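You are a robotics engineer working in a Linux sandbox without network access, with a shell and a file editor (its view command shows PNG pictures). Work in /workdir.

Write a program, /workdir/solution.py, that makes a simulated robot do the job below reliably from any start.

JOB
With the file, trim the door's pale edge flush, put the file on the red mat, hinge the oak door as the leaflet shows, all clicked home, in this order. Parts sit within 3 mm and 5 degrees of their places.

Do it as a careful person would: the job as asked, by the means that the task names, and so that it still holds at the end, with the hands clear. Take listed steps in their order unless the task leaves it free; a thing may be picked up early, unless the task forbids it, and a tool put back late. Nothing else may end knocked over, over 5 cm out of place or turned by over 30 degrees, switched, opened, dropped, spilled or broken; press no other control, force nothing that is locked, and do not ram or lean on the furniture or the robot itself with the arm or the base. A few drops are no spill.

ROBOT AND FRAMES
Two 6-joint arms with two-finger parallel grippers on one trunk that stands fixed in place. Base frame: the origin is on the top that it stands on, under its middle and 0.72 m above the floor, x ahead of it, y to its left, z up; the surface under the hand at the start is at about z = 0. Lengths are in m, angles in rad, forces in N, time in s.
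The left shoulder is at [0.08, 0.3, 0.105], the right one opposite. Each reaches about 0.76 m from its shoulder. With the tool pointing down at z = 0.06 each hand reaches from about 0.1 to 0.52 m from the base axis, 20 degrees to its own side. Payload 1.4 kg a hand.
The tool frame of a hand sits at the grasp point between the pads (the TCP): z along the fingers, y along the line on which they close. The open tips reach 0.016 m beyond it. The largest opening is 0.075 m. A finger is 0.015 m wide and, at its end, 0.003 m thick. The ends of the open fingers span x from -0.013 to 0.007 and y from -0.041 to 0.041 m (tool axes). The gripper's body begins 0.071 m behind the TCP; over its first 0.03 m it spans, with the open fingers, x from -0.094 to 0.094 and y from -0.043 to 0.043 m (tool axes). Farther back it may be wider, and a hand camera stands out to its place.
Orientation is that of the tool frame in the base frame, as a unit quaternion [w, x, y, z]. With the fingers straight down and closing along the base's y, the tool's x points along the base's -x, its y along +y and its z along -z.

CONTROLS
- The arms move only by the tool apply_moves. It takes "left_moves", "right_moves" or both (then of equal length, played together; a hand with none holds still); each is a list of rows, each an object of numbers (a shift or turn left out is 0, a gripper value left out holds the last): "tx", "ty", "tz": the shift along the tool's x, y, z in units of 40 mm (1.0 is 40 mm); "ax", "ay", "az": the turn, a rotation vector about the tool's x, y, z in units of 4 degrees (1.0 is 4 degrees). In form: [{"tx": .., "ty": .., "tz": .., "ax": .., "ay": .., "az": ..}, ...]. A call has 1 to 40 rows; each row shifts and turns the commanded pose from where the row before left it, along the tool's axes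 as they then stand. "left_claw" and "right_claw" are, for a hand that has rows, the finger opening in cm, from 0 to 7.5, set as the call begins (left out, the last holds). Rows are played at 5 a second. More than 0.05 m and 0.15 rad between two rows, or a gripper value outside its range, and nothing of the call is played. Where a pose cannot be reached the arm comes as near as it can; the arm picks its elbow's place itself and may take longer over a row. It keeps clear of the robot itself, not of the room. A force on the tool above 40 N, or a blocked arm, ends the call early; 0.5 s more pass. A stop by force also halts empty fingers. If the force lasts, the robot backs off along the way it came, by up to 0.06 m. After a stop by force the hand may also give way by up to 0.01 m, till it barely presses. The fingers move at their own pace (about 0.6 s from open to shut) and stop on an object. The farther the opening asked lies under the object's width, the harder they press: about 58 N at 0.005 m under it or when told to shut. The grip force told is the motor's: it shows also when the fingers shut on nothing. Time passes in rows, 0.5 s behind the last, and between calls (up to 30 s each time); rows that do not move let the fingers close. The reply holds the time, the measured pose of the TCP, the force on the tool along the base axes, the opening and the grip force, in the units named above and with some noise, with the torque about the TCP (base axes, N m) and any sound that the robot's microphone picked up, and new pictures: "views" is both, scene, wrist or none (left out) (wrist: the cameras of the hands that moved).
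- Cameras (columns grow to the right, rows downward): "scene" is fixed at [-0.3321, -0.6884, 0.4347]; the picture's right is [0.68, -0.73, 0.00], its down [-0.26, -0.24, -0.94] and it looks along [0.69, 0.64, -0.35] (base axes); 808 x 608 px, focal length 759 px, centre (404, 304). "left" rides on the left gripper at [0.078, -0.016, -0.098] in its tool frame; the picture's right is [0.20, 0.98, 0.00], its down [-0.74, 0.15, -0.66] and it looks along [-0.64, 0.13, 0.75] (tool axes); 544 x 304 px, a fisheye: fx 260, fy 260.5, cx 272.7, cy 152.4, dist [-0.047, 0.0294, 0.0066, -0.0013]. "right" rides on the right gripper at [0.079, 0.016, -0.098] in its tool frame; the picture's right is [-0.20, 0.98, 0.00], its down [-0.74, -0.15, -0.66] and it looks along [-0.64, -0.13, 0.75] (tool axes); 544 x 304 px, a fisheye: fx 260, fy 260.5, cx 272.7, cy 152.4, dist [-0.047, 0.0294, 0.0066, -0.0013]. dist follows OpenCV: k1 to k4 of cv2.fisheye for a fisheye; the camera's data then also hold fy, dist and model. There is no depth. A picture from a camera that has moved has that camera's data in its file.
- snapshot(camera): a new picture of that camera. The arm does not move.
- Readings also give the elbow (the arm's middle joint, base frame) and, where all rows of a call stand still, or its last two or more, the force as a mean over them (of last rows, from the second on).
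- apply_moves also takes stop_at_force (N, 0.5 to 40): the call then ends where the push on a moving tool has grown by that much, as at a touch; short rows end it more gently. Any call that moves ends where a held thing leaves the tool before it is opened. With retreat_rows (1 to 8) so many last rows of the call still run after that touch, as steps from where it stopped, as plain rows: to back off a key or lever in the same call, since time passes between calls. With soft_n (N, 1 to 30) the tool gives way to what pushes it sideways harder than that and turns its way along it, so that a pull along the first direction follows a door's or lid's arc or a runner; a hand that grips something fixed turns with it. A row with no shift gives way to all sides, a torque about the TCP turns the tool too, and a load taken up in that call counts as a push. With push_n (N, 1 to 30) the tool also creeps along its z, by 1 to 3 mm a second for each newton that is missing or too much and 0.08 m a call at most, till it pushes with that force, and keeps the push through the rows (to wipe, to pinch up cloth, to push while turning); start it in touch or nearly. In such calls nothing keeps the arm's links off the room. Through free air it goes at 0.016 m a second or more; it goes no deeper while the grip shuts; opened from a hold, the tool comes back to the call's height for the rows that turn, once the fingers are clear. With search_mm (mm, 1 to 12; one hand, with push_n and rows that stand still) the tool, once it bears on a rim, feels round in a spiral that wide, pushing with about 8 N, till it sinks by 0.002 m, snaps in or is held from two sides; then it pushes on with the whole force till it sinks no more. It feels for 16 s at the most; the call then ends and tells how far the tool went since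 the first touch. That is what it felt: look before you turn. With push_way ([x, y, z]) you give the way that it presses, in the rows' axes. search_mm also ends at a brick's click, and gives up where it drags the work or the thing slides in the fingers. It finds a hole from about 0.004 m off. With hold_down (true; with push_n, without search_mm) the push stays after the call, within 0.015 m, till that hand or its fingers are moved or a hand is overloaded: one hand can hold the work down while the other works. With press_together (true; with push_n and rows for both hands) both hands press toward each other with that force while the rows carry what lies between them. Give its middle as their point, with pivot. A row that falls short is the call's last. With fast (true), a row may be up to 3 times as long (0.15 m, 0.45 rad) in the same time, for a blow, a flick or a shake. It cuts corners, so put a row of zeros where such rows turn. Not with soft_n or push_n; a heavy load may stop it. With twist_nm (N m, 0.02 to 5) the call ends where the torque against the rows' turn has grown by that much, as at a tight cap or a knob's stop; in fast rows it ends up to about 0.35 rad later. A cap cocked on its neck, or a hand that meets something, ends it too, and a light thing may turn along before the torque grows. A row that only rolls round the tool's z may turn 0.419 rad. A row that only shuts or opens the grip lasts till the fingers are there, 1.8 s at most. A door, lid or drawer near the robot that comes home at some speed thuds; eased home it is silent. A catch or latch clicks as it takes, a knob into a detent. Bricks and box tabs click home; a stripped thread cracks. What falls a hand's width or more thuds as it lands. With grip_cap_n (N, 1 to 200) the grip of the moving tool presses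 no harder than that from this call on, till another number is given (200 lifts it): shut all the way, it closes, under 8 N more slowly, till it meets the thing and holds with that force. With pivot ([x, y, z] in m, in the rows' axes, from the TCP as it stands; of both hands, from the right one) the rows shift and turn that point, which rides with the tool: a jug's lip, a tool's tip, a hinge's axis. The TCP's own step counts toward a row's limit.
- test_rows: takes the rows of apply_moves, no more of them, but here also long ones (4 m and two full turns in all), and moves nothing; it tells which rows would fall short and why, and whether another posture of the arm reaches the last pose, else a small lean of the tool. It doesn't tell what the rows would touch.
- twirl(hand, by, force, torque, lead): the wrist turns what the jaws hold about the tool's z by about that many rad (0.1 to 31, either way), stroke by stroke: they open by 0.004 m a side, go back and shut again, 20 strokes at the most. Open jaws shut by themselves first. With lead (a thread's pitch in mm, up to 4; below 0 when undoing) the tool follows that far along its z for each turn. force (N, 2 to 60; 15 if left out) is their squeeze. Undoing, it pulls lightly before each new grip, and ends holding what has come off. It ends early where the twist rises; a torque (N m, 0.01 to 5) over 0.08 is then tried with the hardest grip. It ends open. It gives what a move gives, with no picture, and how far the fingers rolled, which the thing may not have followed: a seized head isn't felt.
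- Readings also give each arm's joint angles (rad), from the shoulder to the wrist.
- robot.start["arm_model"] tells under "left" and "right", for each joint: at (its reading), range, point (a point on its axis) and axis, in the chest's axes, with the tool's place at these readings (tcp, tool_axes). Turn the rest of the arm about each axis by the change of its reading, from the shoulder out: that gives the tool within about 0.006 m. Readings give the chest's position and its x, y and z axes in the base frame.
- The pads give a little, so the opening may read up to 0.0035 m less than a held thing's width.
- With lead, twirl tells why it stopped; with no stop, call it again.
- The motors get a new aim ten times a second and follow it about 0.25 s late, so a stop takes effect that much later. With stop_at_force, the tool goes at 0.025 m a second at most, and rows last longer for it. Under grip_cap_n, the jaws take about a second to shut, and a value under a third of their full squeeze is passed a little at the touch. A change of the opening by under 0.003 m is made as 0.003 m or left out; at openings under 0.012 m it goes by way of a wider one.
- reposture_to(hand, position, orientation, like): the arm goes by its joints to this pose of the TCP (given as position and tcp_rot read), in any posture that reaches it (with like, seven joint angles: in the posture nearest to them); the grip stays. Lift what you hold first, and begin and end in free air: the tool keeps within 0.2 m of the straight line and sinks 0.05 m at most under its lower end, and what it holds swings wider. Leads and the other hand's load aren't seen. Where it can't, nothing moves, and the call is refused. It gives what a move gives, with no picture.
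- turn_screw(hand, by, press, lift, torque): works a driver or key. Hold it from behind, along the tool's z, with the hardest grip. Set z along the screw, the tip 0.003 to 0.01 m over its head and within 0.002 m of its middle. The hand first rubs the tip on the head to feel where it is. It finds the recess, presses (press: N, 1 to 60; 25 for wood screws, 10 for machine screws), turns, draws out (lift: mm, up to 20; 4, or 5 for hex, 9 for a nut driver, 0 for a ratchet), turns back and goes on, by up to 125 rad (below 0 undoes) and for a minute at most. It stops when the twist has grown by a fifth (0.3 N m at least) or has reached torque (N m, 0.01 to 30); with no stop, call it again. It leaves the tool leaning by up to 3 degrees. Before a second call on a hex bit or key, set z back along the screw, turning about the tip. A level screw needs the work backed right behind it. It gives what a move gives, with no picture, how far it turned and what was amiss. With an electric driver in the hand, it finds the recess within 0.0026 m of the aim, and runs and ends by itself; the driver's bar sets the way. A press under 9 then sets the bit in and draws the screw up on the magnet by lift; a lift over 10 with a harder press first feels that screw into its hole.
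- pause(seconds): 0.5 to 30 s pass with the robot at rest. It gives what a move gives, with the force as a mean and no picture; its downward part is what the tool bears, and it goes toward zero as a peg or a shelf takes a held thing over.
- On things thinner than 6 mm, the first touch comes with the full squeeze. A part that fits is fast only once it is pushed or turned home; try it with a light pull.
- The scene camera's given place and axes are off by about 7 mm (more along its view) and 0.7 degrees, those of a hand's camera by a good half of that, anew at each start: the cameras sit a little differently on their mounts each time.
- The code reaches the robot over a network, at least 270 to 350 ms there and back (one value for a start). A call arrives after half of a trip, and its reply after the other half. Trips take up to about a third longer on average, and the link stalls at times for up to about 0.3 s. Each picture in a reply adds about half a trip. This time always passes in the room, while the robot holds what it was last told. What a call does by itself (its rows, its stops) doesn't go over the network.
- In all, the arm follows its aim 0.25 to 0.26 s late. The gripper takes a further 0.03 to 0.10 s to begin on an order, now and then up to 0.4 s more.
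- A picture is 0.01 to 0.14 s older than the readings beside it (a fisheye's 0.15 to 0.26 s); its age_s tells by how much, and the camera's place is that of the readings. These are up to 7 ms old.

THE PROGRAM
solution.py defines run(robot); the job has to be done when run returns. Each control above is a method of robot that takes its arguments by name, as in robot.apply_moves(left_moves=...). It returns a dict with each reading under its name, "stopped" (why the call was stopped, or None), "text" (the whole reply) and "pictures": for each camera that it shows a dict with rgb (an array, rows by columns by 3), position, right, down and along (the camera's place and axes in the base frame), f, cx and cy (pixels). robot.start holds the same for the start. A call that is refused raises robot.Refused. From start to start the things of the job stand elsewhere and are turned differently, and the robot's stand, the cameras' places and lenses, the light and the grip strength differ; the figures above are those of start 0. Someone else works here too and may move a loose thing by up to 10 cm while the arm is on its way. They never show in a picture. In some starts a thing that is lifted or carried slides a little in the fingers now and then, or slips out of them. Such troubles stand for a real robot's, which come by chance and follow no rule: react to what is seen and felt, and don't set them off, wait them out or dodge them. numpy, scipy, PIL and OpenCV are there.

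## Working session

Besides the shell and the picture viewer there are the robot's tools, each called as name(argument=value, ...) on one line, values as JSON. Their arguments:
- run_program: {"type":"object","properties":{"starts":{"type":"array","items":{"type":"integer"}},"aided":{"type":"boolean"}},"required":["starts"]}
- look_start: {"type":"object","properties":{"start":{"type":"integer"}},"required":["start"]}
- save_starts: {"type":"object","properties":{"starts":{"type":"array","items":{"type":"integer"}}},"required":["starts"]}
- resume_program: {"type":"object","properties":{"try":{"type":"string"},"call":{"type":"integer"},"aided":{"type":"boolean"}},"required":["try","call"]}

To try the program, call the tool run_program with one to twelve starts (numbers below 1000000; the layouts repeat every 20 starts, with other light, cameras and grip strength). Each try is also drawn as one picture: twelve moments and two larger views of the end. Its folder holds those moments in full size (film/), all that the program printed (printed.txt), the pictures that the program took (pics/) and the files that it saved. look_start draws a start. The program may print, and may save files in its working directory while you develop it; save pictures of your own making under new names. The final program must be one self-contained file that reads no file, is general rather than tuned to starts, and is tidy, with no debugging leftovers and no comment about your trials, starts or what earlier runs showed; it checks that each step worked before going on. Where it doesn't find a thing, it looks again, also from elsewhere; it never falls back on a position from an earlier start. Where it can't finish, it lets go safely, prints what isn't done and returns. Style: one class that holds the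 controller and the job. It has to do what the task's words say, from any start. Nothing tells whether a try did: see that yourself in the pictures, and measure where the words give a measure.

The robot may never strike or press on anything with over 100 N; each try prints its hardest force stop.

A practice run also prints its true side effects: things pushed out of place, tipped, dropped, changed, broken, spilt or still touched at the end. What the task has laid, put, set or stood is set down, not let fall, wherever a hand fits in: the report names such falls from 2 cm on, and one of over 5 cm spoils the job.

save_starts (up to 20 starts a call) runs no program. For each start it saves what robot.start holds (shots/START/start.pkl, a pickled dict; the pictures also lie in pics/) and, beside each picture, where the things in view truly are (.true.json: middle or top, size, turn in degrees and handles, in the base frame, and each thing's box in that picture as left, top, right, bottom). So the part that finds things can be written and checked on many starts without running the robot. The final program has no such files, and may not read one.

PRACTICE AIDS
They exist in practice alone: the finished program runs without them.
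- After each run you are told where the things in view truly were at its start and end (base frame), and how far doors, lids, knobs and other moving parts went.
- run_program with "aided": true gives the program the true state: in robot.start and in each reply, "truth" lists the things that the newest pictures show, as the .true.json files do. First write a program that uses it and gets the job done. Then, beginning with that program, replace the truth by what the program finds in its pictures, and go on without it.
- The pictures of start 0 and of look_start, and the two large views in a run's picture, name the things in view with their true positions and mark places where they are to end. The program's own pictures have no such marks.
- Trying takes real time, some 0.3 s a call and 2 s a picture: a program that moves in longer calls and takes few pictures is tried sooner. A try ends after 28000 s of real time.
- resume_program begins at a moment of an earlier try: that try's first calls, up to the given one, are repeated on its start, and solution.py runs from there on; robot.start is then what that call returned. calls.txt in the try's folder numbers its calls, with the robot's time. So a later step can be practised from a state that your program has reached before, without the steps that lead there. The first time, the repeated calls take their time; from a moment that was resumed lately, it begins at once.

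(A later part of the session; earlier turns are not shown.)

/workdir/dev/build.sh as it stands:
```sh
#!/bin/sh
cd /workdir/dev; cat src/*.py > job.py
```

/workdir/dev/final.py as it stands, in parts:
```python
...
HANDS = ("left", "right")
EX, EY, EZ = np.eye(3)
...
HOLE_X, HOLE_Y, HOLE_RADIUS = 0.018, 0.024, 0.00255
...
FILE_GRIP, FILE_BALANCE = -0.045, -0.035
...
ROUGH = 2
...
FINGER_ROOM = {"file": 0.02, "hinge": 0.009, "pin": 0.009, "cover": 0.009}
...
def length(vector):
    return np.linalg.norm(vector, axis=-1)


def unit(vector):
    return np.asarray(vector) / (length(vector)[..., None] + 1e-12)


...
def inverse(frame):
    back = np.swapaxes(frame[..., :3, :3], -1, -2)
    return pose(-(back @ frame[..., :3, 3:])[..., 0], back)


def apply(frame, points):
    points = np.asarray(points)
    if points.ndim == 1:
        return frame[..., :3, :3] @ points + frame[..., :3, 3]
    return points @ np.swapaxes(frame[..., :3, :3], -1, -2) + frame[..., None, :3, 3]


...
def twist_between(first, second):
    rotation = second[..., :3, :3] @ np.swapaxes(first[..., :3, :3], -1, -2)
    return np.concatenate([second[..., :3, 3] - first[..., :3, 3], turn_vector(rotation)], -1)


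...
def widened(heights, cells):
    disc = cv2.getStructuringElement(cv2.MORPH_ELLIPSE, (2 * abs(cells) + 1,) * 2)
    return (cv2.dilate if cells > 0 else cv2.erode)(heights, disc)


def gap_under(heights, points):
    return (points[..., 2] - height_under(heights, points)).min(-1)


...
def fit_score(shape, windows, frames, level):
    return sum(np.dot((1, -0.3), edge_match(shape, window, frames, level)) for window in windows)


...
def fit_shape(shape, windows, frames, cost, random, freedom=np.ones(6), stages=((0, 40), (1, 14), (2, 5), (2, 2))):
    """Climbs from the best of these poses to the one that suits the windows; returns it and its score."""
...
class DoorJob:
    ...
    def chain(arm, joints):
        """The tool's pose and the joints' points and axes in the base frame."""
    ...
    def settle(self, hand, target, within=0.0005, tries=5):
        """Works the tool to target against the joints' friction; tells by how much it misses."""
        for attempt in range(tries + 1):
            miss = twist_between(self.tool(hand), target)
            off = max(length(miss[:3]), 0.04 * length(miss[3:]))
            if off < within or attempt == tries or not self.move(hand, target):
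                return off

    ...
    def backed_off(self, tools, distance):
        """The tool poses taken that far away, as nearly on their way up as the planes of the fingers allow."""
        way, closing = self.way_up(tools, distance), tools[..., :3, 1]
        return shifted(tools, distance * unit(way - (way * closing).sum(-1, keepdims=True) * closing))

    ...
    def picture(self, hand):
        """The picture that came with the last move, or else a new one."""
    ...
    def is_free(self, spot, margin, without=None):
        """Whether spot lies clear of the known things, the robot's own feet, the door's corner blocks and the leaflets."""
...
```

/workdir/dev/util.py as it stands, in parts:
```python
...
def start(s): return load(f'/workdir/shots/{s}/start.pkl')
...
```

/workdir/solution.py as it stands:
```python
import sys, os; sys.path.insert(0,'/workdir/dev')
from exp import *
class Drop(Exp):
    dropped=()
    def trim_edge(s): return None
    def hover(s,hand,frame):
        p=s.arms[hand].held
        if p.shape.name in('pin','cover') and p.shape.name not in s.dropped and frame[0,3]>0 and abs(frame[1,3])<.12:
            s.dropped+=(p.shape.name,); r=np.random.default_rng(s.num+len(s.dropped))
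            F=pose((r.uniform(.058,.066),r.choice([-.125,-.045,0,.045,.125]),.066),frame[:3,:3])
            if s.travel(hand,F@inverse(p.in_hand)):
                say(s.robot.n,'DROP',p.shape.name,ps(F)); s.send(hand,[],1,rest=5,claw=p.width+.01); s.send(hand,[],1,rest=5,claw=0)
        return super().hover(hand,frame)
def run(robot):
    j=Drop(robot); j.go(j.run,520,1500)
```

View /workdir/pics/a.png

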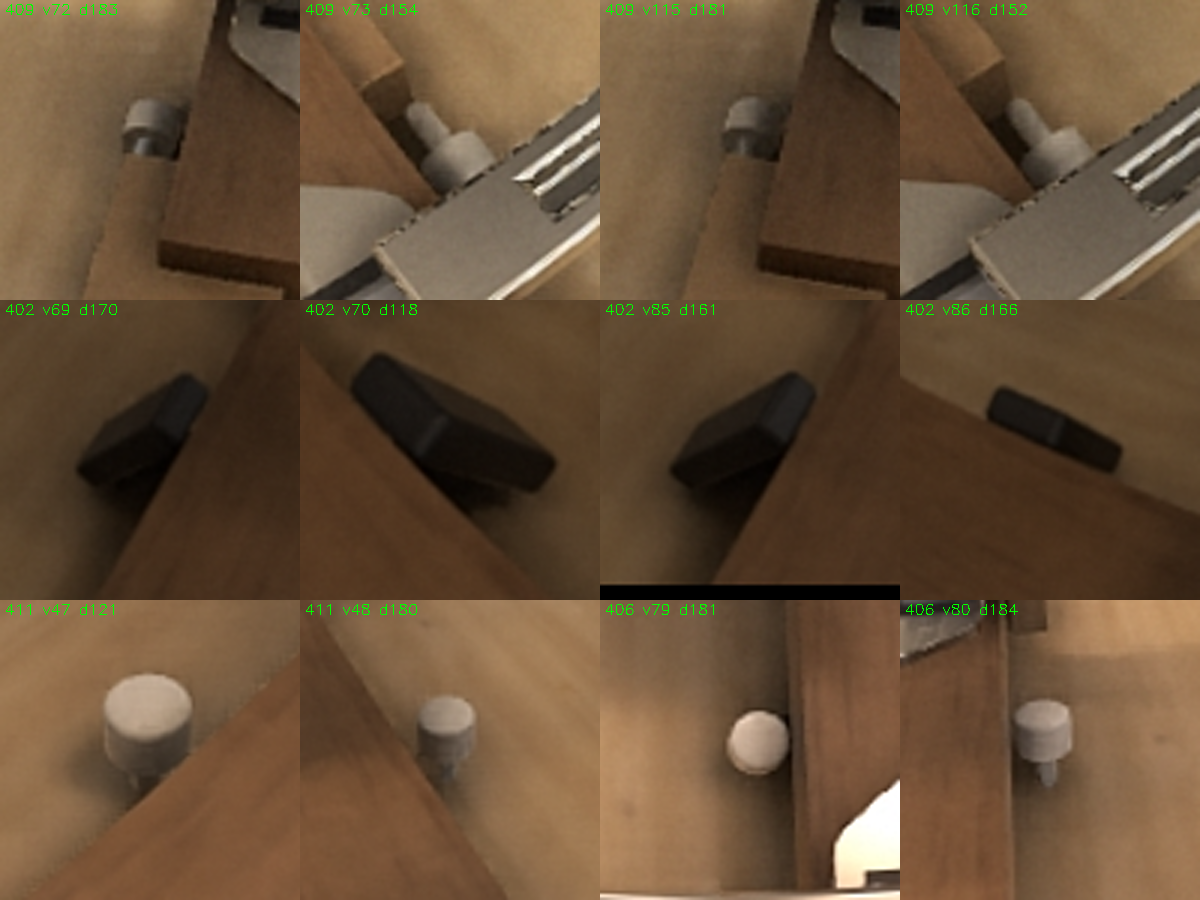

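```bash
cd /workdir; cat dev/tidy.py; cat > dev/wrap.py <<'E'
"""wraps long lines at commas / operators inside brackets; AST must stay the same"""
import ast,io,tokenize,sys
def wrap_once(src,limit=120):
    lines=src.split('\n'); toks=list(tokenize.generate_tokens(io.StringIO(src).readline))
    stack=[]; cands={}
    for i,t in enumerate(toks):
        r=t.start[0]
        if t.type==tokenize.OP and t.string in '([{': stack.append(t.end[1]); continue
        if t.type==tokenize.OP and t.string in ')]}': stack.pop(); continue
        if not stack or len(lines[r-1])<=limit or t.type in(tokenize.NL,tokenize.STRING): continue
        prev=toks[i-1]
        if prev.end[0]!=r: continue
        if prev.string==',' : kind=0
        elif t.string in('for','if','else','and','or'): kind=-0.3 if t.string=='for' else 0.3
        elif t.string in('+','-','&','|','@','*','/') and lines[r-1][t.start[1]-1]==' ' and lines[r-1][t.end[1]]==' ': kind=1.2 if t.string in '+-&|' else 2
        else: continue
        cands.setdefault(r,[]).append((t.start[1],len(stack),stack[-1],kind))
    for i,t in enumerate(toks):
        if t.string in ('(','[') and i>0 and toks[i-1].string==',' and len(lines[t.start[0]-1])>limit: pass
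    left=[]
    for r in sorted(cands,reverse=True):
        l=lines[r-1]; ok=[c for c in cands[r] if c[0]<=limit+1 and c[2]+len(l)-c[0]<=limit and c[0]>c[2]+8]
        if not ok: continue
        c=min(ok,key=lambda c:c[1]*1.0+c[3]+abs(c[0]-100)/60)
        lines[r-1:r]=[l[:c[0]].rstrip(),' '*c[2]+l[c[0]:]]
    return '\n'.join(lines)
if __name__=='__main__':
    src=open(sys.argv[1]).read(); new=wrap_once(src)
    assert ast.dump(ast.parse(src))==ast.dump(ast.parse(new))
    import difflib
    for l in difflib.unified_diff(src.split('\n'),new.split('\n'),n=0,lineterm=''):
        if l[0]=='+': print(l[1:])
    print('----- left'); print(*[l for l in new.split('\n') if len(l)>120],sep='\n')
E
python dev/tidy.py; python dev/wrap.py dev/final.py
```

```text
import re,ast,sys
s=open('/workdir/dev/job.py').read()
s=re.sub(r'\n    def note\(self, \*a\):\n        pass\n','',s)
s=re.sub(r'(?m)^ +self\.note\(.*\)\n','',s)
assert 'note' not in s
open('/workdir/dev/final.py','w').write(s)
t=ast.parse(s)
loads=[n.id for n in ast.walk(t) if isinstance(n,ast.Name) and isinstance(n.ctx,ast.Load)]
attrs=[n.attr for n in ast.walk(t) if isinstance(n,ast.Attribute) and isinstance(n.ctx,ast.Load)]
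for n in t.body:
    if isinstance(n,ast.FunctionDef) and n.name not in loads: print('unused function',n.name)
    if isinstance(n,ast.Assign):
        for m in ast.walk(n):
            if isinstance(m,ast.Name) and isinstance(m.ctx,ast.Store) and m.id not in loads: print('unused constant',m.id)
for f in ast.walk(t):
    if isinstance(f,ast.ClassDef):
        for m in f.body:
            if isinstance(m,ast.FunctionDef) and m.name not in attrs: print('unused method',m.name)
    if isinstance(f,ast.FunctionDef):
        L={n.id for n in ast.walk(f) if isinstance(n,ast.Name) and isinstance(n.ctx,ast.Load)}
        for v in {n.id for n in ast.walk(f) if isinstance(n,ast.Name) and isinstance(n.ctx,ast.Store)}|{a.arg for a in f.args.args}:
            if v not in L and v not in('_','self'): print('unused in',f.name,v)
    if isinstance(f,ast.Call) and getattr(f.func,'id','')=='Record':
        for k in f.keywords:
            if k.arg and k.arg not in attrs: print('unused field',k.arg)
    if isinstance(f,ast.Attribute) and isinstance(f.ctx,ast.Store) and f.attr not in attrs: print('unused attr',f.attr)
L=s.split('\n'); print(len(L),'lines; longest',max(map(len,L)),'; over 120:',sum(len(l)>120 for l in L))
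unused function run
unused method __init__
2106 lines; longest 135 ; over 120: 55
++ 
HAND_BALLS = np.array([(93, -24, -66, 0), (89, -18, -111, 15), (-44, 0, -145, 34), (-49, 0, -183,
                                                                                    36), (-61, 32, -235, 35),
                       (-32, 1, -79, 45), (-1, 43, -76, 5), (-1, -39, -79, 3), (-70, 13, -80,
                                                                                30), (-75, -25, -77, 23)]) / 1000
FINGER_BALLS = np.array([(-2, -1, 8, 13), (1, 8, -29, 12), (-39, -6, -55, 36), (-84, 17, -61,
                                                                                14), (0, 19, -58, 12)]) / 1000
        (first, shade), (second, other) = (front_of(solids, points + side * 1e-4 * unit(across), way)
                                           for side in (1, -1))
    hinge += [prism(circle(HOLE_RADIUS, HOLE_X - CUP_X, 12) + (0, y), 0.0026, FLANGE_TOP, -1)
              for y in (-HOLE_Y, HOLE_Y)]
    blade = [(0.1885, 0.0118), (-0.06, 0.0118), (-0.0746, 0.005), (-0.0746,
                                                                   -0.005), (-0.06, -0.0118), (0.1885, -0.0118)]
    tops = height_under(floor, apply(pose(spots, turns), np.outer(along, EX))) + np.where(along < -0.086,
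                                                                                          0.0108, 0.0027)
    return pose(np.c_[spots[:, :2], heights.max(1) - slopes * FILE_BALANCE],
                turns @ turn_about(EY, -np.degrees(np.arctan(slopes))))
    best = np.argmax(sum(fit_score(shape, windows, frames, level)
                         for level in (1, 2)) - 0.3 * np.abs(angles).clip(0, 30))
    return angles[best], frames[best], fit_score(shape, windows, frames[[best]],
                                                 2)[0] / shape.table[..., 6].sum(-1).mean()
    gaps = -gap_under(floor, corners) - give, gap_under(ground, corners) - give, gap_under(ground, frames[:, None, :3,
                                                                                                          3]) - 0.018
        maps = [np.maximum(widened(ground, cells), widened(tall, more))
                for cells, more in ((margin, 7), (4, 10), (12, 0))]
        middles = apply(self.chain(arm, joints)[0], (balls[:, :3] + np.asarray(openings)[..., None,
                                                                                         None] * sides) * mirror)
        gaps = length(other - np.minimum(other[..., 2:],
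                                         0.35) * EZ) - np.interp(other[..., 2], (0.02, 0.1), (0.04, 0.075))
            stations = self.solve(hand, nudged(start, shares * twist_between(start, target)
                                               + np.sin(np.pi * shares) * bow))
                cost = max(tools[:, 2, 3].max() - max(start[2, 3], target[2, 3]) - 0.008,
                           0) + 0.0015 * near.sum() + size
        arm.ways_back = [np.vstack([path[:length(path - self.read_joints(hand)).argmin()][::-1],
                                    here])] + arm.ways_back[:2]
        doubt = slopes @ arm.doubt @ slopes.T + by_joint @ by_joint.T * 0.002 ** 2 + np.diag([4e-4] * 3
                                                                                             + [1e-3] * 3) ** 2
            fits += [fit_board(view, doubt, twist, (7, 4, 3, 2.5))
                     for twist in rough_twists(view, 3 * doubt, self.random)]
            fits.append(fit_shape(shape, windows, frames, lambda tried: rest_cost(shape, tried, self.floor, ground),
                                  self.random))
            leans = (self.random.random((3200, 1)) < 0.4 * (stage > 0)) * (0, 0, 0, 0.0005,
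                                                                           0.3) + (0.001, 0.001, 0.4, 0, 0)
        taken = any(length(point - np.clip(point, corners.min(0), corners.max(0))) < margin
                    for point, corners in solids)
            if all(length(spot - other) > spread
                   for other, _, hints in spots if not hints) and self.is_free(spot, 0.007):
            near = sorted((length(view.frame[:3, 3] - spot) / shown[i], i)
                          for i, view in enumerate(views) if shown[i] > 0.3)
            if near and not any(length(apply(frame, shape.middle) - spot) < shape.radius
                                for share, frame in fits if share > 0.2):
        frames = np.array([frame for share, frame in sorted(fits, key=lambda fit: -fit[0])
                           if share > 0.08]).reshape(-1, 4, 4)
        state, twin, grip = np.nonzero((along < np.where(grips.costs > 3, -0.42, -0.62)) & level
                                       & (grips.costs <= most))
        costs[:, 1] += np.where(shape.grips.costs >= ROUGH, np.inf,
                                4 * np.clip((seat @ shape.grips.frames)[:, 2, 0] - 0.4, 0, None))
        for resting, most, margin, easy in ((False, 3, 1, 4), (True, 3, 1, 10), (True, 9, 1,
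                                                                                 np.inf), (True, 9, -1, np.inf)):
        done = self.travel(hand, self.backed_off(tool, 0.03),
                           part.shape.grips.widths[grip] + FINGER_ROOM[part.shape.name])
        found, share = self.fit_again(shape, self.look(hand), part.pose, freedom,
                                      0.006 if shape.name == "file" else 0.0025)
        costs = np.min([(self.grip_costs(hand, shape, frames, room)[0] + shape.grips.costs).min(1) for hand in HANDS],
                       0)
        which, gaps, yaws, pitches, rolls = combinations(np.arange(len(shifts)), (0.008, 0.016),
                                                         np.arange(0.0, 360, 20),
                    if self.move(hand, self.backed_off(start, 0.01), start,
                                 step=0.008) and self.settle(hand, start, 0.001, 2) < 0.004:
            miss = self.rub(hand, shifted(mouth, lead), side * way, reach, (side * line, side * next_line),
                            slack) + lead
            if part.shape.name == "pin" and count == 4 and np.ptp(np.array(misses) @ np.c_[way, across],
                                                                  axis=0).max() < 0.0043:
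        part, forces = self.arms[hand].held, np.c_[0.7 * (-1) ** k, 0.7 * (-1) ** (k // 2),
                                                   2 + 0 * k] * (k < 8)[:, None]
        costs = self.pose_costs(hand, frames @ inverse(part.in_hand), part.width + FINGER_ROOM[part.shape.name],
                                self.room())
        usable = np.flatnonzero(np.isfinite(costs) & (grips.frames[:, 0, 0] < 0)
                                & (abs(grips.frames[:, 0, 2] - 0.4) < 0.15))
                                    for ends in stretches) + 30 * abs(grips.frames[grip, 0, 2] - 0.42)
                  for grip in usable]
        shares, pulls = np.array([(0, 1 / 3, 2 / 3, 1, 1, 1, 2 / 3, 1 / 3, 0, 0), (1, 1, 1, 1, 0.7,
                                                                                   -1, -1, -1, -1, -0.7)])
        print(f"Not done: {trouble}." if trouble
              else "The edge is flush, the file is on the mat and the door is hinged.")
----- left
RESTING_SPOTS = ((-0.09, 0.09), (-0.09, 0), (-0.09, -0.09), (-0.04, 0.04), (-0.055, 0.2), (-0.05, 0.29), (-0.045, 0.385),
    """Points on the outside of the shut gripper, the side (1, -1 or 0) to which each one opens, and the room it needs."""
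        """The way on which each tool pose is left by that distance: up, and next to an arm's foot then slanting outward."""
        """Takes the tool to target over all that is in its way, after the other hand has made room; a picture comes with it."""
        """Of many bows to target, the one on which the long file stays lowest and clearest; None if none leads there."""
        """Lays the mat's outline over the red that the views show, in doubt square to the robot; tells whether it fits."""
        """Finds the board and calibrates the arms on it; what seems to shift or turn the right arm's base is the board's."""
        """Whether spot lies clear of the known things, the robot's own feet, the door's corner blocks and the leaflets."""
        """The cost of each grip (up to a cost of its own of most) on each pose of a part, and the twin which gives it."""
        """Takes the thing that the hand has reached and, unless it stands in its hole, lifts it; tells whether it is held."""
        lowest = part.in_hand[:3, 3] + part.in_hand[:3, 2] * part.shape.corners[:, 2].min() * (frame[..., 2, 2].min() > 0.9)
        """Plans a thing's way to seat and brings the hand over it; returns the plan, or None if no grip can be reached."""
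        part.in_hole |= part.shape.name in PUSHES and length(offset[:2]) < 0.003 and offset[2] < 0.009 and part.pose[2, 2] > 0.985
```

```bash
cd /workdir/dev; cp -r src src_050; cat > e67.py <<'E'
import glob,ast,re
F={f:open(f).read() for f in sorted(glob.glob('src/*.py'))}
def strip(s):
    t=ast.parse(s)
    for n in ast.walk(t):
        if isinstance(n,(ast.FunctionDef,ast.ClassDef)) and ast.get_docstring(n): n.body[0].value.value=''
    return ast.dump(t)
before=strip(''.join(F.values()))
def rep(old,new):
    fs=[f for f in F if old in F[f]]; assert len(fs)==1 and F[fs[0]].count(old)==1,(old,fs)
    F[fs[0]]=F[fs[0]].replace(old,new)
def br(left,right,opener=None):
    """break between left and right (joined by a blank); with opener, that text gets brackets to the line's end"""
    key=left+' '+right; fs=[f for f in F if key in F[f]]; assert len(fs)==1 and F[fs[0]].count(key)==1,(key,fs)
    L=F[fs[0]].split('\n'); i=[k for k,l in enumerate(L) if key in l][0]; l=L[i]
    if opener:
        a=l.index(opener)+len(opener); l=l[:a]+'('+(l[a:-1]+'):' if l.endswith(':') else l[a:]+')')
    c=l.index(key)+len(left); st=[]
    for k,ch in enumerate(l[:c]):
        if ch in '([': st.append(k+1)
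        if ch in ')]' and st: st.pop()
    col=st[-1] if st else len(l)-len(l.lstrip())
    if opener=='if ': col+=4
    L[i:i+1]=[l[:c],' '*col+l[c+1:]]; F[fs[0]]='\n'.join(L)
rep('''(-0.05, 0.29), (-0.045, 0.385),
                 (0.05''','''(-0.05, 0.29),
                 (-0.045, 0.385), (0.05''')
rep('''(-49, 0, -183, 36), (-61, 32, -235, 35),
                       (-32, 1, -79, 45), (-1, 43, -76, 5), (-1, -39, -79, 3), (-70''','''(-49, 0, -183, 36),
                       (-61, 32, -235, 35), (-32, 1, -79, 45), (-1, 43, -76, 5), (-1, -39, -79, 3),
                       (-70''')
br('(-84, 17, -61, 14),','(0, 19')
br('unit(across), way)','for side in (1, -1))')
br('FLANGE_TOP, -1)','for y in (-HOLE_Y')
br('(-0.0746, -0.005),','(-0.06, -0.0118)')
br('np.outer(along, EX)))','+ np.where(along','tops = ')
br('slopes * FILE_BALANCE],','turns @')
br('for level in (1, 2))','- 0.3 * np.abs(angles)')
br('frames[best],','fit_score(shape, windows, frames[[best]]','return ')
br('gap_under(ground, corners) - give,','gap_under(ground, frames','gaps = ')
br('widened(tall, more))','for cells, more')
br('apply(self.chain(arm, joints)[0],','(balls[:, :3]')
br('0.35) * EZ)','- np.interp(other','gaps = ')
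br('twist_between(start, target)','+ np.sin(np.pi * shares)')
br('- 0.008, 0)','+ 0.0015 * near','cost = ')
br('here])]','+ arm.ways_back[:2]','arm.ways_back = ')
br('* 0.002 ** 2','+ np.diag([4e-4]','doubt = ')
br('(7, 4, 3, 2.5))','for twist in rough_twists')
br('fit_shape(shape, windows, frames,','lambda tried: rest_cost')
br('(0, 0, 0, 0.0005, 0.3)','+ (0.001, 0.001, 0.4','leans = ')
br('< margin','for point, corners in solids')
br('in spots if not hints)','and self.is_free(spot, 0.007)','if ')
br('/ shown[i], i)','for i, view')
br('< shape.radius','for share, frame in fits')
br('key=lambda fit: -fit[0])','if share > 0.08]')
br('-0.42, -0.62))','& level &')
br('>= ROUGH, np.inf,','4 * np.clip')
br('(True, 3, 1, 10),','(True, 9, 1')
br('self.backed_off(tool, 0.03),','part.shape.grips.widths[grip]')
br('part.pose, freedom,','0.006 if')
br('shape.grips.costs).min(1)','for hand in HANDS], 0)')
rep('''(0.008, 0.016), np.arange(0.0, 360, 20),
                                                         (-35.0''','''(0.008, 0.016),
                                                         np.arange(0.0, 360, 20),
                                                         (-35.0''')
br('start, step=0.008)','and self.settle(hand, start','if ')
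br('side * way, reach,','(side * line')
br('and count == 4','and np.ptp','if ')
rep('''        part, forces = self.arms[hand].held, np.c_[0.7 * (-1) ** k, 0.7 * (-1) ** (k // 2), 2 + 0 * k] * (k < 8)[:, None]
''','''        part, forces = (self.arms[hand].held,
                        np.c_[0.7 * (-1) ** k, 0.7 * (-1) ** (k // 2), 2 + 0 * k] * (k < 8)[:, None])
''')
br('frames @ inverse(part.in_hand),','part.width + FINGER_ROOM')
br('(grips.frames[:, 0, 0] < 0)','& (abs(grips')
rep('''for ends in stretches) + 30 * abs(grips.frames[grip, 0, 2] - 0.42) for grip in usable]''','''for ends in stretches)
                  + 30 * abs(grips.frames[grip, 0, 2] - 0.42) for grip in usable]''')
br('2 / 3, 1 / 3, 0, 0),','(1, 1, 1, 1, 0.7')
br('if trouble','else "The edge')
br('lowest = part.in_hand[:3, 3]','+ part.in_hand[:3, 2]','lowest = ')
br('and length(offset[:2]) < 0.003','and offset[2] < 0.009','part.in_hole |= ')
for a,b in (("Points on the outside of the shut gripper, the side (1, -1 or 0) to which each one opens, and the room it needs.","Points on the shut gripper's outside, the side (1, -1 or 0) to which each opens, and the room it needs."),
 ("The way on which each tool pose is left by that distance: up, and next to an arm's foot then slanting outward.","The way on which each tool pose is left by that distance: up, and by an arm's foot then slanting out."),
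 ("Takes the tool to target over all that is in its way, after the other hand has made room; a picture comes with it.","Takes the tool over all in its way to target, once the other hand has made room, and gets a picture."),
 ("Of many bows to target, the one on which the long file stays lowest and clearest; None if none leads there.","Of many bows to target, the one on which the long file stays lowest and clearest; None if none fits."),
 ("Lays the mat's outline over the red that the views show, in doubt square to the robot; tells whether it fits.","Lays the mat's outline over the red in the views, in doubt square to the robot; tells whether it fits."),
 ("Finds the board and calibrates the arms on it; what seems to shift or turn the right arm's base is the board's.","Finds the board and calibrates the arms on it; a seeming shift of the right arm's base is the board's."),
 ("Whether spot lies clear of the known things, the robot's own feet, the door's corner blocks and the leaflets.","Whether spot lies clear of known things, the robot's feet, the door's corner blocks and the leaflets."),
 ("The cost of each grip (up to a cost of its own of most) on each pose of a part, and the twin which gives it.","The cost of each grip (whose own is at most that) on each pose of a part, and the twin which gives it."),
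 ("Takes the thing that the hand has reached and, unless it stands in its hole, lifts it; tells whether it is held.","Takes the thing under the hand and, unless it stands in its hole, lifts it; tells whether it is held."),
 ("Plans a thing's way to seat and brings the hand over it; returns the plan, or None if no grip can be reached.","Plans a thing's way to seat and brings the hand over it; returns the plan, or None if no grip suits.")): rep(a,b)
assert strip(''.join(F.values()))==before
for f,s in F.items(): open(f,'w').write(s)
E
python e67.py && sh build.sh && python tidy.py && awk 'length>120' final.py; cd ..; python -W ignore dev/mock.py 036_start234 hinge 1 2>&1 | tail -3; cp dev/final.py solution.py; diff dev/final_049.py solution.py | grep '^>' | sed -n 1,60p | cut -c1-125
```

```text
CAPPED
 end call 251 real 36 wait 0 cpu 43

> SPOTS_BEHIND_DOOR = ((0.06, 0.125), (0.06, 0.045), (0.06, -0.045), (0.06, -0.125))
> # On a hinge, from its cup's middle at the flange's underside: the flange's top, the cover's slot and the arm.
> ARM_BOX = ((0.0085, -0.0075, 0.008), (0.069, 0.0075, ARM_TOP))
>     def screened(self, eyes, spot):
>         """For each eye, the share of a ring round spot that the door or the arm of a fitted hinge hides."""
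>         rays = ring(spot - 0.004 * EZ, 0.006, 6)[0] - eyes[:, None]
>         boxes = [DOOR_BOX] + [hinge.pose[:3, 3] + ARM_BOX for hinge in self.known("hinge") if hinge.seated]
>         return np.any([box_entry(eyes[:, None], rays, *box) < 1 for box in boxes], 0).mean(1)
> 
>         costs += 8 * self.screened(eyes, spot)
>         for swerve, order in ((35, 1), (-35, -1)):
>             self.search(names, SPOTS_BEHIND_DOOR[::order], (0,), tried)
Traceback (most recent call last):
  File "/workdir/dev/e67.py", line 79, in <module>
    br('lowest = part.in_hand[:3, 3]','+ part.in_hand[:3, 2]','lowest = ')
    ~~^^^^^^^^^^^^^^^^^^^^^^^^^^^^^^^^^^^^^^^^^^^^^^^^^^^^^^^^^^^^^^^^^^^^
  File "/workdir/dev/e67.py", line 18, in br
    c=l.index(key)+len(left); st=[]
      ~~~~~~~^^^^^
ValueError: substring not found
```

```bash
cd /workdir/dev; sed -i "s/br('lowest = part.in_hand\[:3, 3\]','+ part/br('part.in_hand[:3, 3]','+ part/" e67.py; python e67.py && sh build.sh && python tidy.py && awk 'length>120' final.py; cd ..; python -W ignore dev/mock.py 036_start234 hinge 1 2>&1 | tail -3; cp dev/final.py solution.py; diff dev/final_049.py solution.py | grep '^>' | cut -c3-125 | sed -n 1,200p | grep -v '"""' | head -120
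```

```text
unused function run
unused method __init__
2149 lines; longest 120 ; over 120: 0
CAPPED
 end call 251 real 32 wait 0 cpu 39

SPOTS_BEHIND_DOOR = ((0.06, 0.125), (0.06, 0.045), (0.06, -0.045), (0.06, -0.125))
RESTING_SPOTS = ((-0.09, 0.09), (-0.09, 0), (-0.09, -0.09), (-0.04, 0.04), (-0.055, 0.2), (-0.05, 0.29),
                 (-0.045, 0.385), (0.05, 0.385), (-0.125, 0.285))
# On a hinge, from its cup's middle at the flange's underside: the flange's top, the cover's slot and the arm.
ARM_BOX = ((0.0085, -0.0075, 0.008), (0.069, 0.0075, ARM_TOP))
HAND_BALLS = np.array([(93, -24, -66, 0), (89, -18, -111, 15), (-44, 0, -145, 34), (-49, 0, -183, 36),
                       (-61, 32, -235, 35), (-32, 1, -79, 45), (-1, 43, -76, 5), (-1, -39, -79, 3),
                       (-70, 13, -80, 30), (-75, -25, -77, 23)]) / 1000
FINGER_BALLS = np.array([(-2, -1, 8, 13), (1, 8, -29, 12), (-39, -6, -55, 36), (-84, 17, -61, 14),
                         (0, 19, -58, 12)]) / 1000
        (first, shade), (second, other) = (front_of(solids, points + side * 1e-4 * unit(across), way)
                                           for side in (1, -1))
    hinge += [prism(circle(HOLE_RADIUS, HOLE_X - CUP_X, 12) + (0, y), 0.0026, FLANGE_TOP, -1)
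              for y in (-HOLE_Y, HOLE_Y)]
    blade = [(0.1885, 0.0118), (-0.06, 0.0118), (-0.0746, 0.005), (-0.0746, -0.005),
             (-0.06, -0.0118), (0.1885, -0.0118)]
    tops = (height_under(floor, apply(pose(spots, turns), np.outer(along, EX)))
            + np.where(along < -0.086, 0.0108, 0.0027))
    return pose(np.c_[spots[:, :2], heights.max(1) - slopes * FILE_BALANCE],
                turns @ turn_about(EY, -np.degrees(np.arctan(slopes))))
    best = np.argmax(sum(fit_score(shape, windows, frames, level) for level in (1, 2))
                     - 0.3 * np.abs(angles).clip(0, 30))
    return (angles[best], frames[best],
            fit_score(shape, windows, frames[[best]], 2)[0] / shape.table[..., 6].sum(-1).mean())
    gaps = (-gap_under(floor, corners) - give, gap_under(ground, corners) - give,
            gap_under(ground, frames[:, None, :3, 3]) - 0.018)
        maps = [np.maximum(widened(ground, cells), widened(tall, more))
                for cells, more in ((margin, 7), (4, 10), (12, 0))]
        middles = apply(self.chain(arm, joints)[0],
                        (balls[:, :3] + np.asarray(openings)[..., None, None] * sides) * mirror)
        gaps = (length(other - np.minimum(other[..., 2:], 0.35) * EZ)
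                - np.interp(other[..., 2], (0.02, 0.1), (0.04, 0.075)))
            stations = self.solve(hand, nudged(start, shares * twist_between(start, target)
                                               + np.sin(np.pi * shares) * bow))
                cost = (max(tools[:, 2, 3].max() - max(start[2, 3], target[2, 3]) - 0.008, 0)
                        + 0.0015 * near.sum() + size)
        arm.ways_back = ([np.vstack([path[:length(path - self.read_joints(hand)).argmin()][::-1], here])]
                         + arm.ways_back[:2])
    def screened(self, eyes, spot):
        rays = ring(spot - 0.004 * EZ, 0.006, 6)[0] - eyes[:, None]
        boxes = [DOOR_BOX] + [hinge.pose[:3, 3] + ARM_BOX for hinge in self.known("hinge") if hinge.seated]
        return np.any([box_entry(eyes[:, None], rays, *box) < 1 for box in boxes], 0).mean(1)

        costs += 8 * self.screened(eyes, spot)
        doubt = (slopes @ arm.doubt @ slopes.T + by_joint @ by_joint.T * 0.002 ** 2
                 + np.diag([4e-4] * 3 + [1e-3] * 3) ** 2)
            fits += [fit_board(view, doubt, twist, (7, 4, 3, 2.5))
                     for twist in rough_twists(view, 3 * doubt, self.random)]
            fits.append(fit_shape(shape, windows, frames,
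                                  lambda tried: rest_cost(shape, tried, self.floor, ground), self.random))
            leans = ((self.random.random((3200, 1)) < 0.4 * (stage > 0)) * (0, 0, 0, 0.0005, 0.3)
                     + (0.001, 0.001, 0.4, 0, 0))
        taken = any(length(point - np.clip(point, corners.min(0), corners.max(0))) < margin
                    for point, corners in solids)
            if (all(length(spot - other) > spread for other, _, hints in spots if not hints)
                    and self.is_free(spot, 0.007)):
            near = sorted((length(view.frame[:3, 3] - spot) / shown[i], i)
                          for i, view in enumerate(views) if shown[i] > 0.3)
            if near and not any(length(apply(frame, shape.middle) - spot) < shape.radius
                                for share, frame in fits if share > 0.2):
        frames = np.array([frame for share, frame in sorted(fits, key=lambda fit: -fit[0])
                           if share > 0.08]).reshape(-1, 4, 4)
        for swerve, order in ((35, 1), (-35, -1)):
            self.search(names, SPOTS_BEHIND_DOOR[::order], (0,), tried)
        state, twin, grip = np.nonzero((along < np.where(grips.costs > 3, -0.42, -0.62))
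                                       & level & (grips.costs <= most))
        costs[:, 1] += np.where(shape.grips.costs >= ROUGH, np.inf,
                                4 * np.clip((seat @ shape.grips.frames)[:, 2, 0] - 0.4, 0, None))
        for resting, most, margin, easy in ((False, 3, 1, 4), (True, 3, 1, 10),
                                            (True, 9, 1, np.inf), (True, 9, -1, np.inf)):
        done = self.travel(hand, self.backed_off(tool, 0.03),
                           part.shape.grips.widths[grip] + FINGER_ROOM[part.shape.name])
        found, share = self.fit_again(shape, self.look(hand), part.pose, freedom,
                                      0.006 if shape.name == "file" else 0.0025)
        lowest = (part.in_hand[:3, 3]
                  + part.in_hand[:3, 2] * part.shape.corners[:, 2].min() * (frame[..., 2, 2].min() > 0.9))
        costs = np.min([(self.grip_costs(hand, shape, frames, room)[0] + shape.grips.costs).min(1)
                        for hand in HANDS], 0)
        which, gaps, yaws, pitches, rolls = combinations(np.arange(len(shifts)), (0.008, 0.016),
                                                         np.arange(0.0, 360, 20),
                    if (self.move(hand, self.backed_off(start, 0.01), start, step=0.008)
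                            and self.settle(hand, start, 0.001, 2) < 0.004):
            miss = self.rub(hand, shifted(mouth, lead), side * way, reach,
                            (side * line, side * next_line), slack) + lead
            if (part.shape.name == "pin" and count == 4
                    and np.ptp(np.array(misses) @ np.c_[way, across], axis=0).max() < 0.0043):
        part, forces = (self.arms[hand].held,
                        np.c_[0.7 * (-1) ** k, 0.7 * (-1) ** (k // 2), 2 + 0 * k] * (k < 8)[:, None])
        costs = self.pose_costs(hand, frames @ inverse(part.in_hand),
                                part.width + FINGER_ROOM[part.shape.name], self.room())
        part.in_hole |= (part.shape.name in PUSHES and length(offset[:2]) < 0.003
                         and offset[2] < 0.009 and part.pose[2, 2] > 0.985)
        usable = np.flatnonzero(np.isfinite(costs) & (grips.frames[:, 0, 0] < 0)
                                & (abs(grips.frames[:, 0, 2] - 0.4) < 0.15))
                                    for ends in stretches)
                  + 30 * abs(grips.frames[grip, 0, 2] - 0.42) for grip in usable]
        shares, pulls = np.array([(0, 1 / 3, 2 / 3, 1, 1, 1, 2 / 3, 1 / 3, 0, 0),
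                                  (1, 1, 1, 1, 0.7, -1, -1, -1, -1, -0.7)])
        print(f"Not done: {trouble}." if trouble
              else "The edge is flush, the file is on the mat and the door is hinged.")
```

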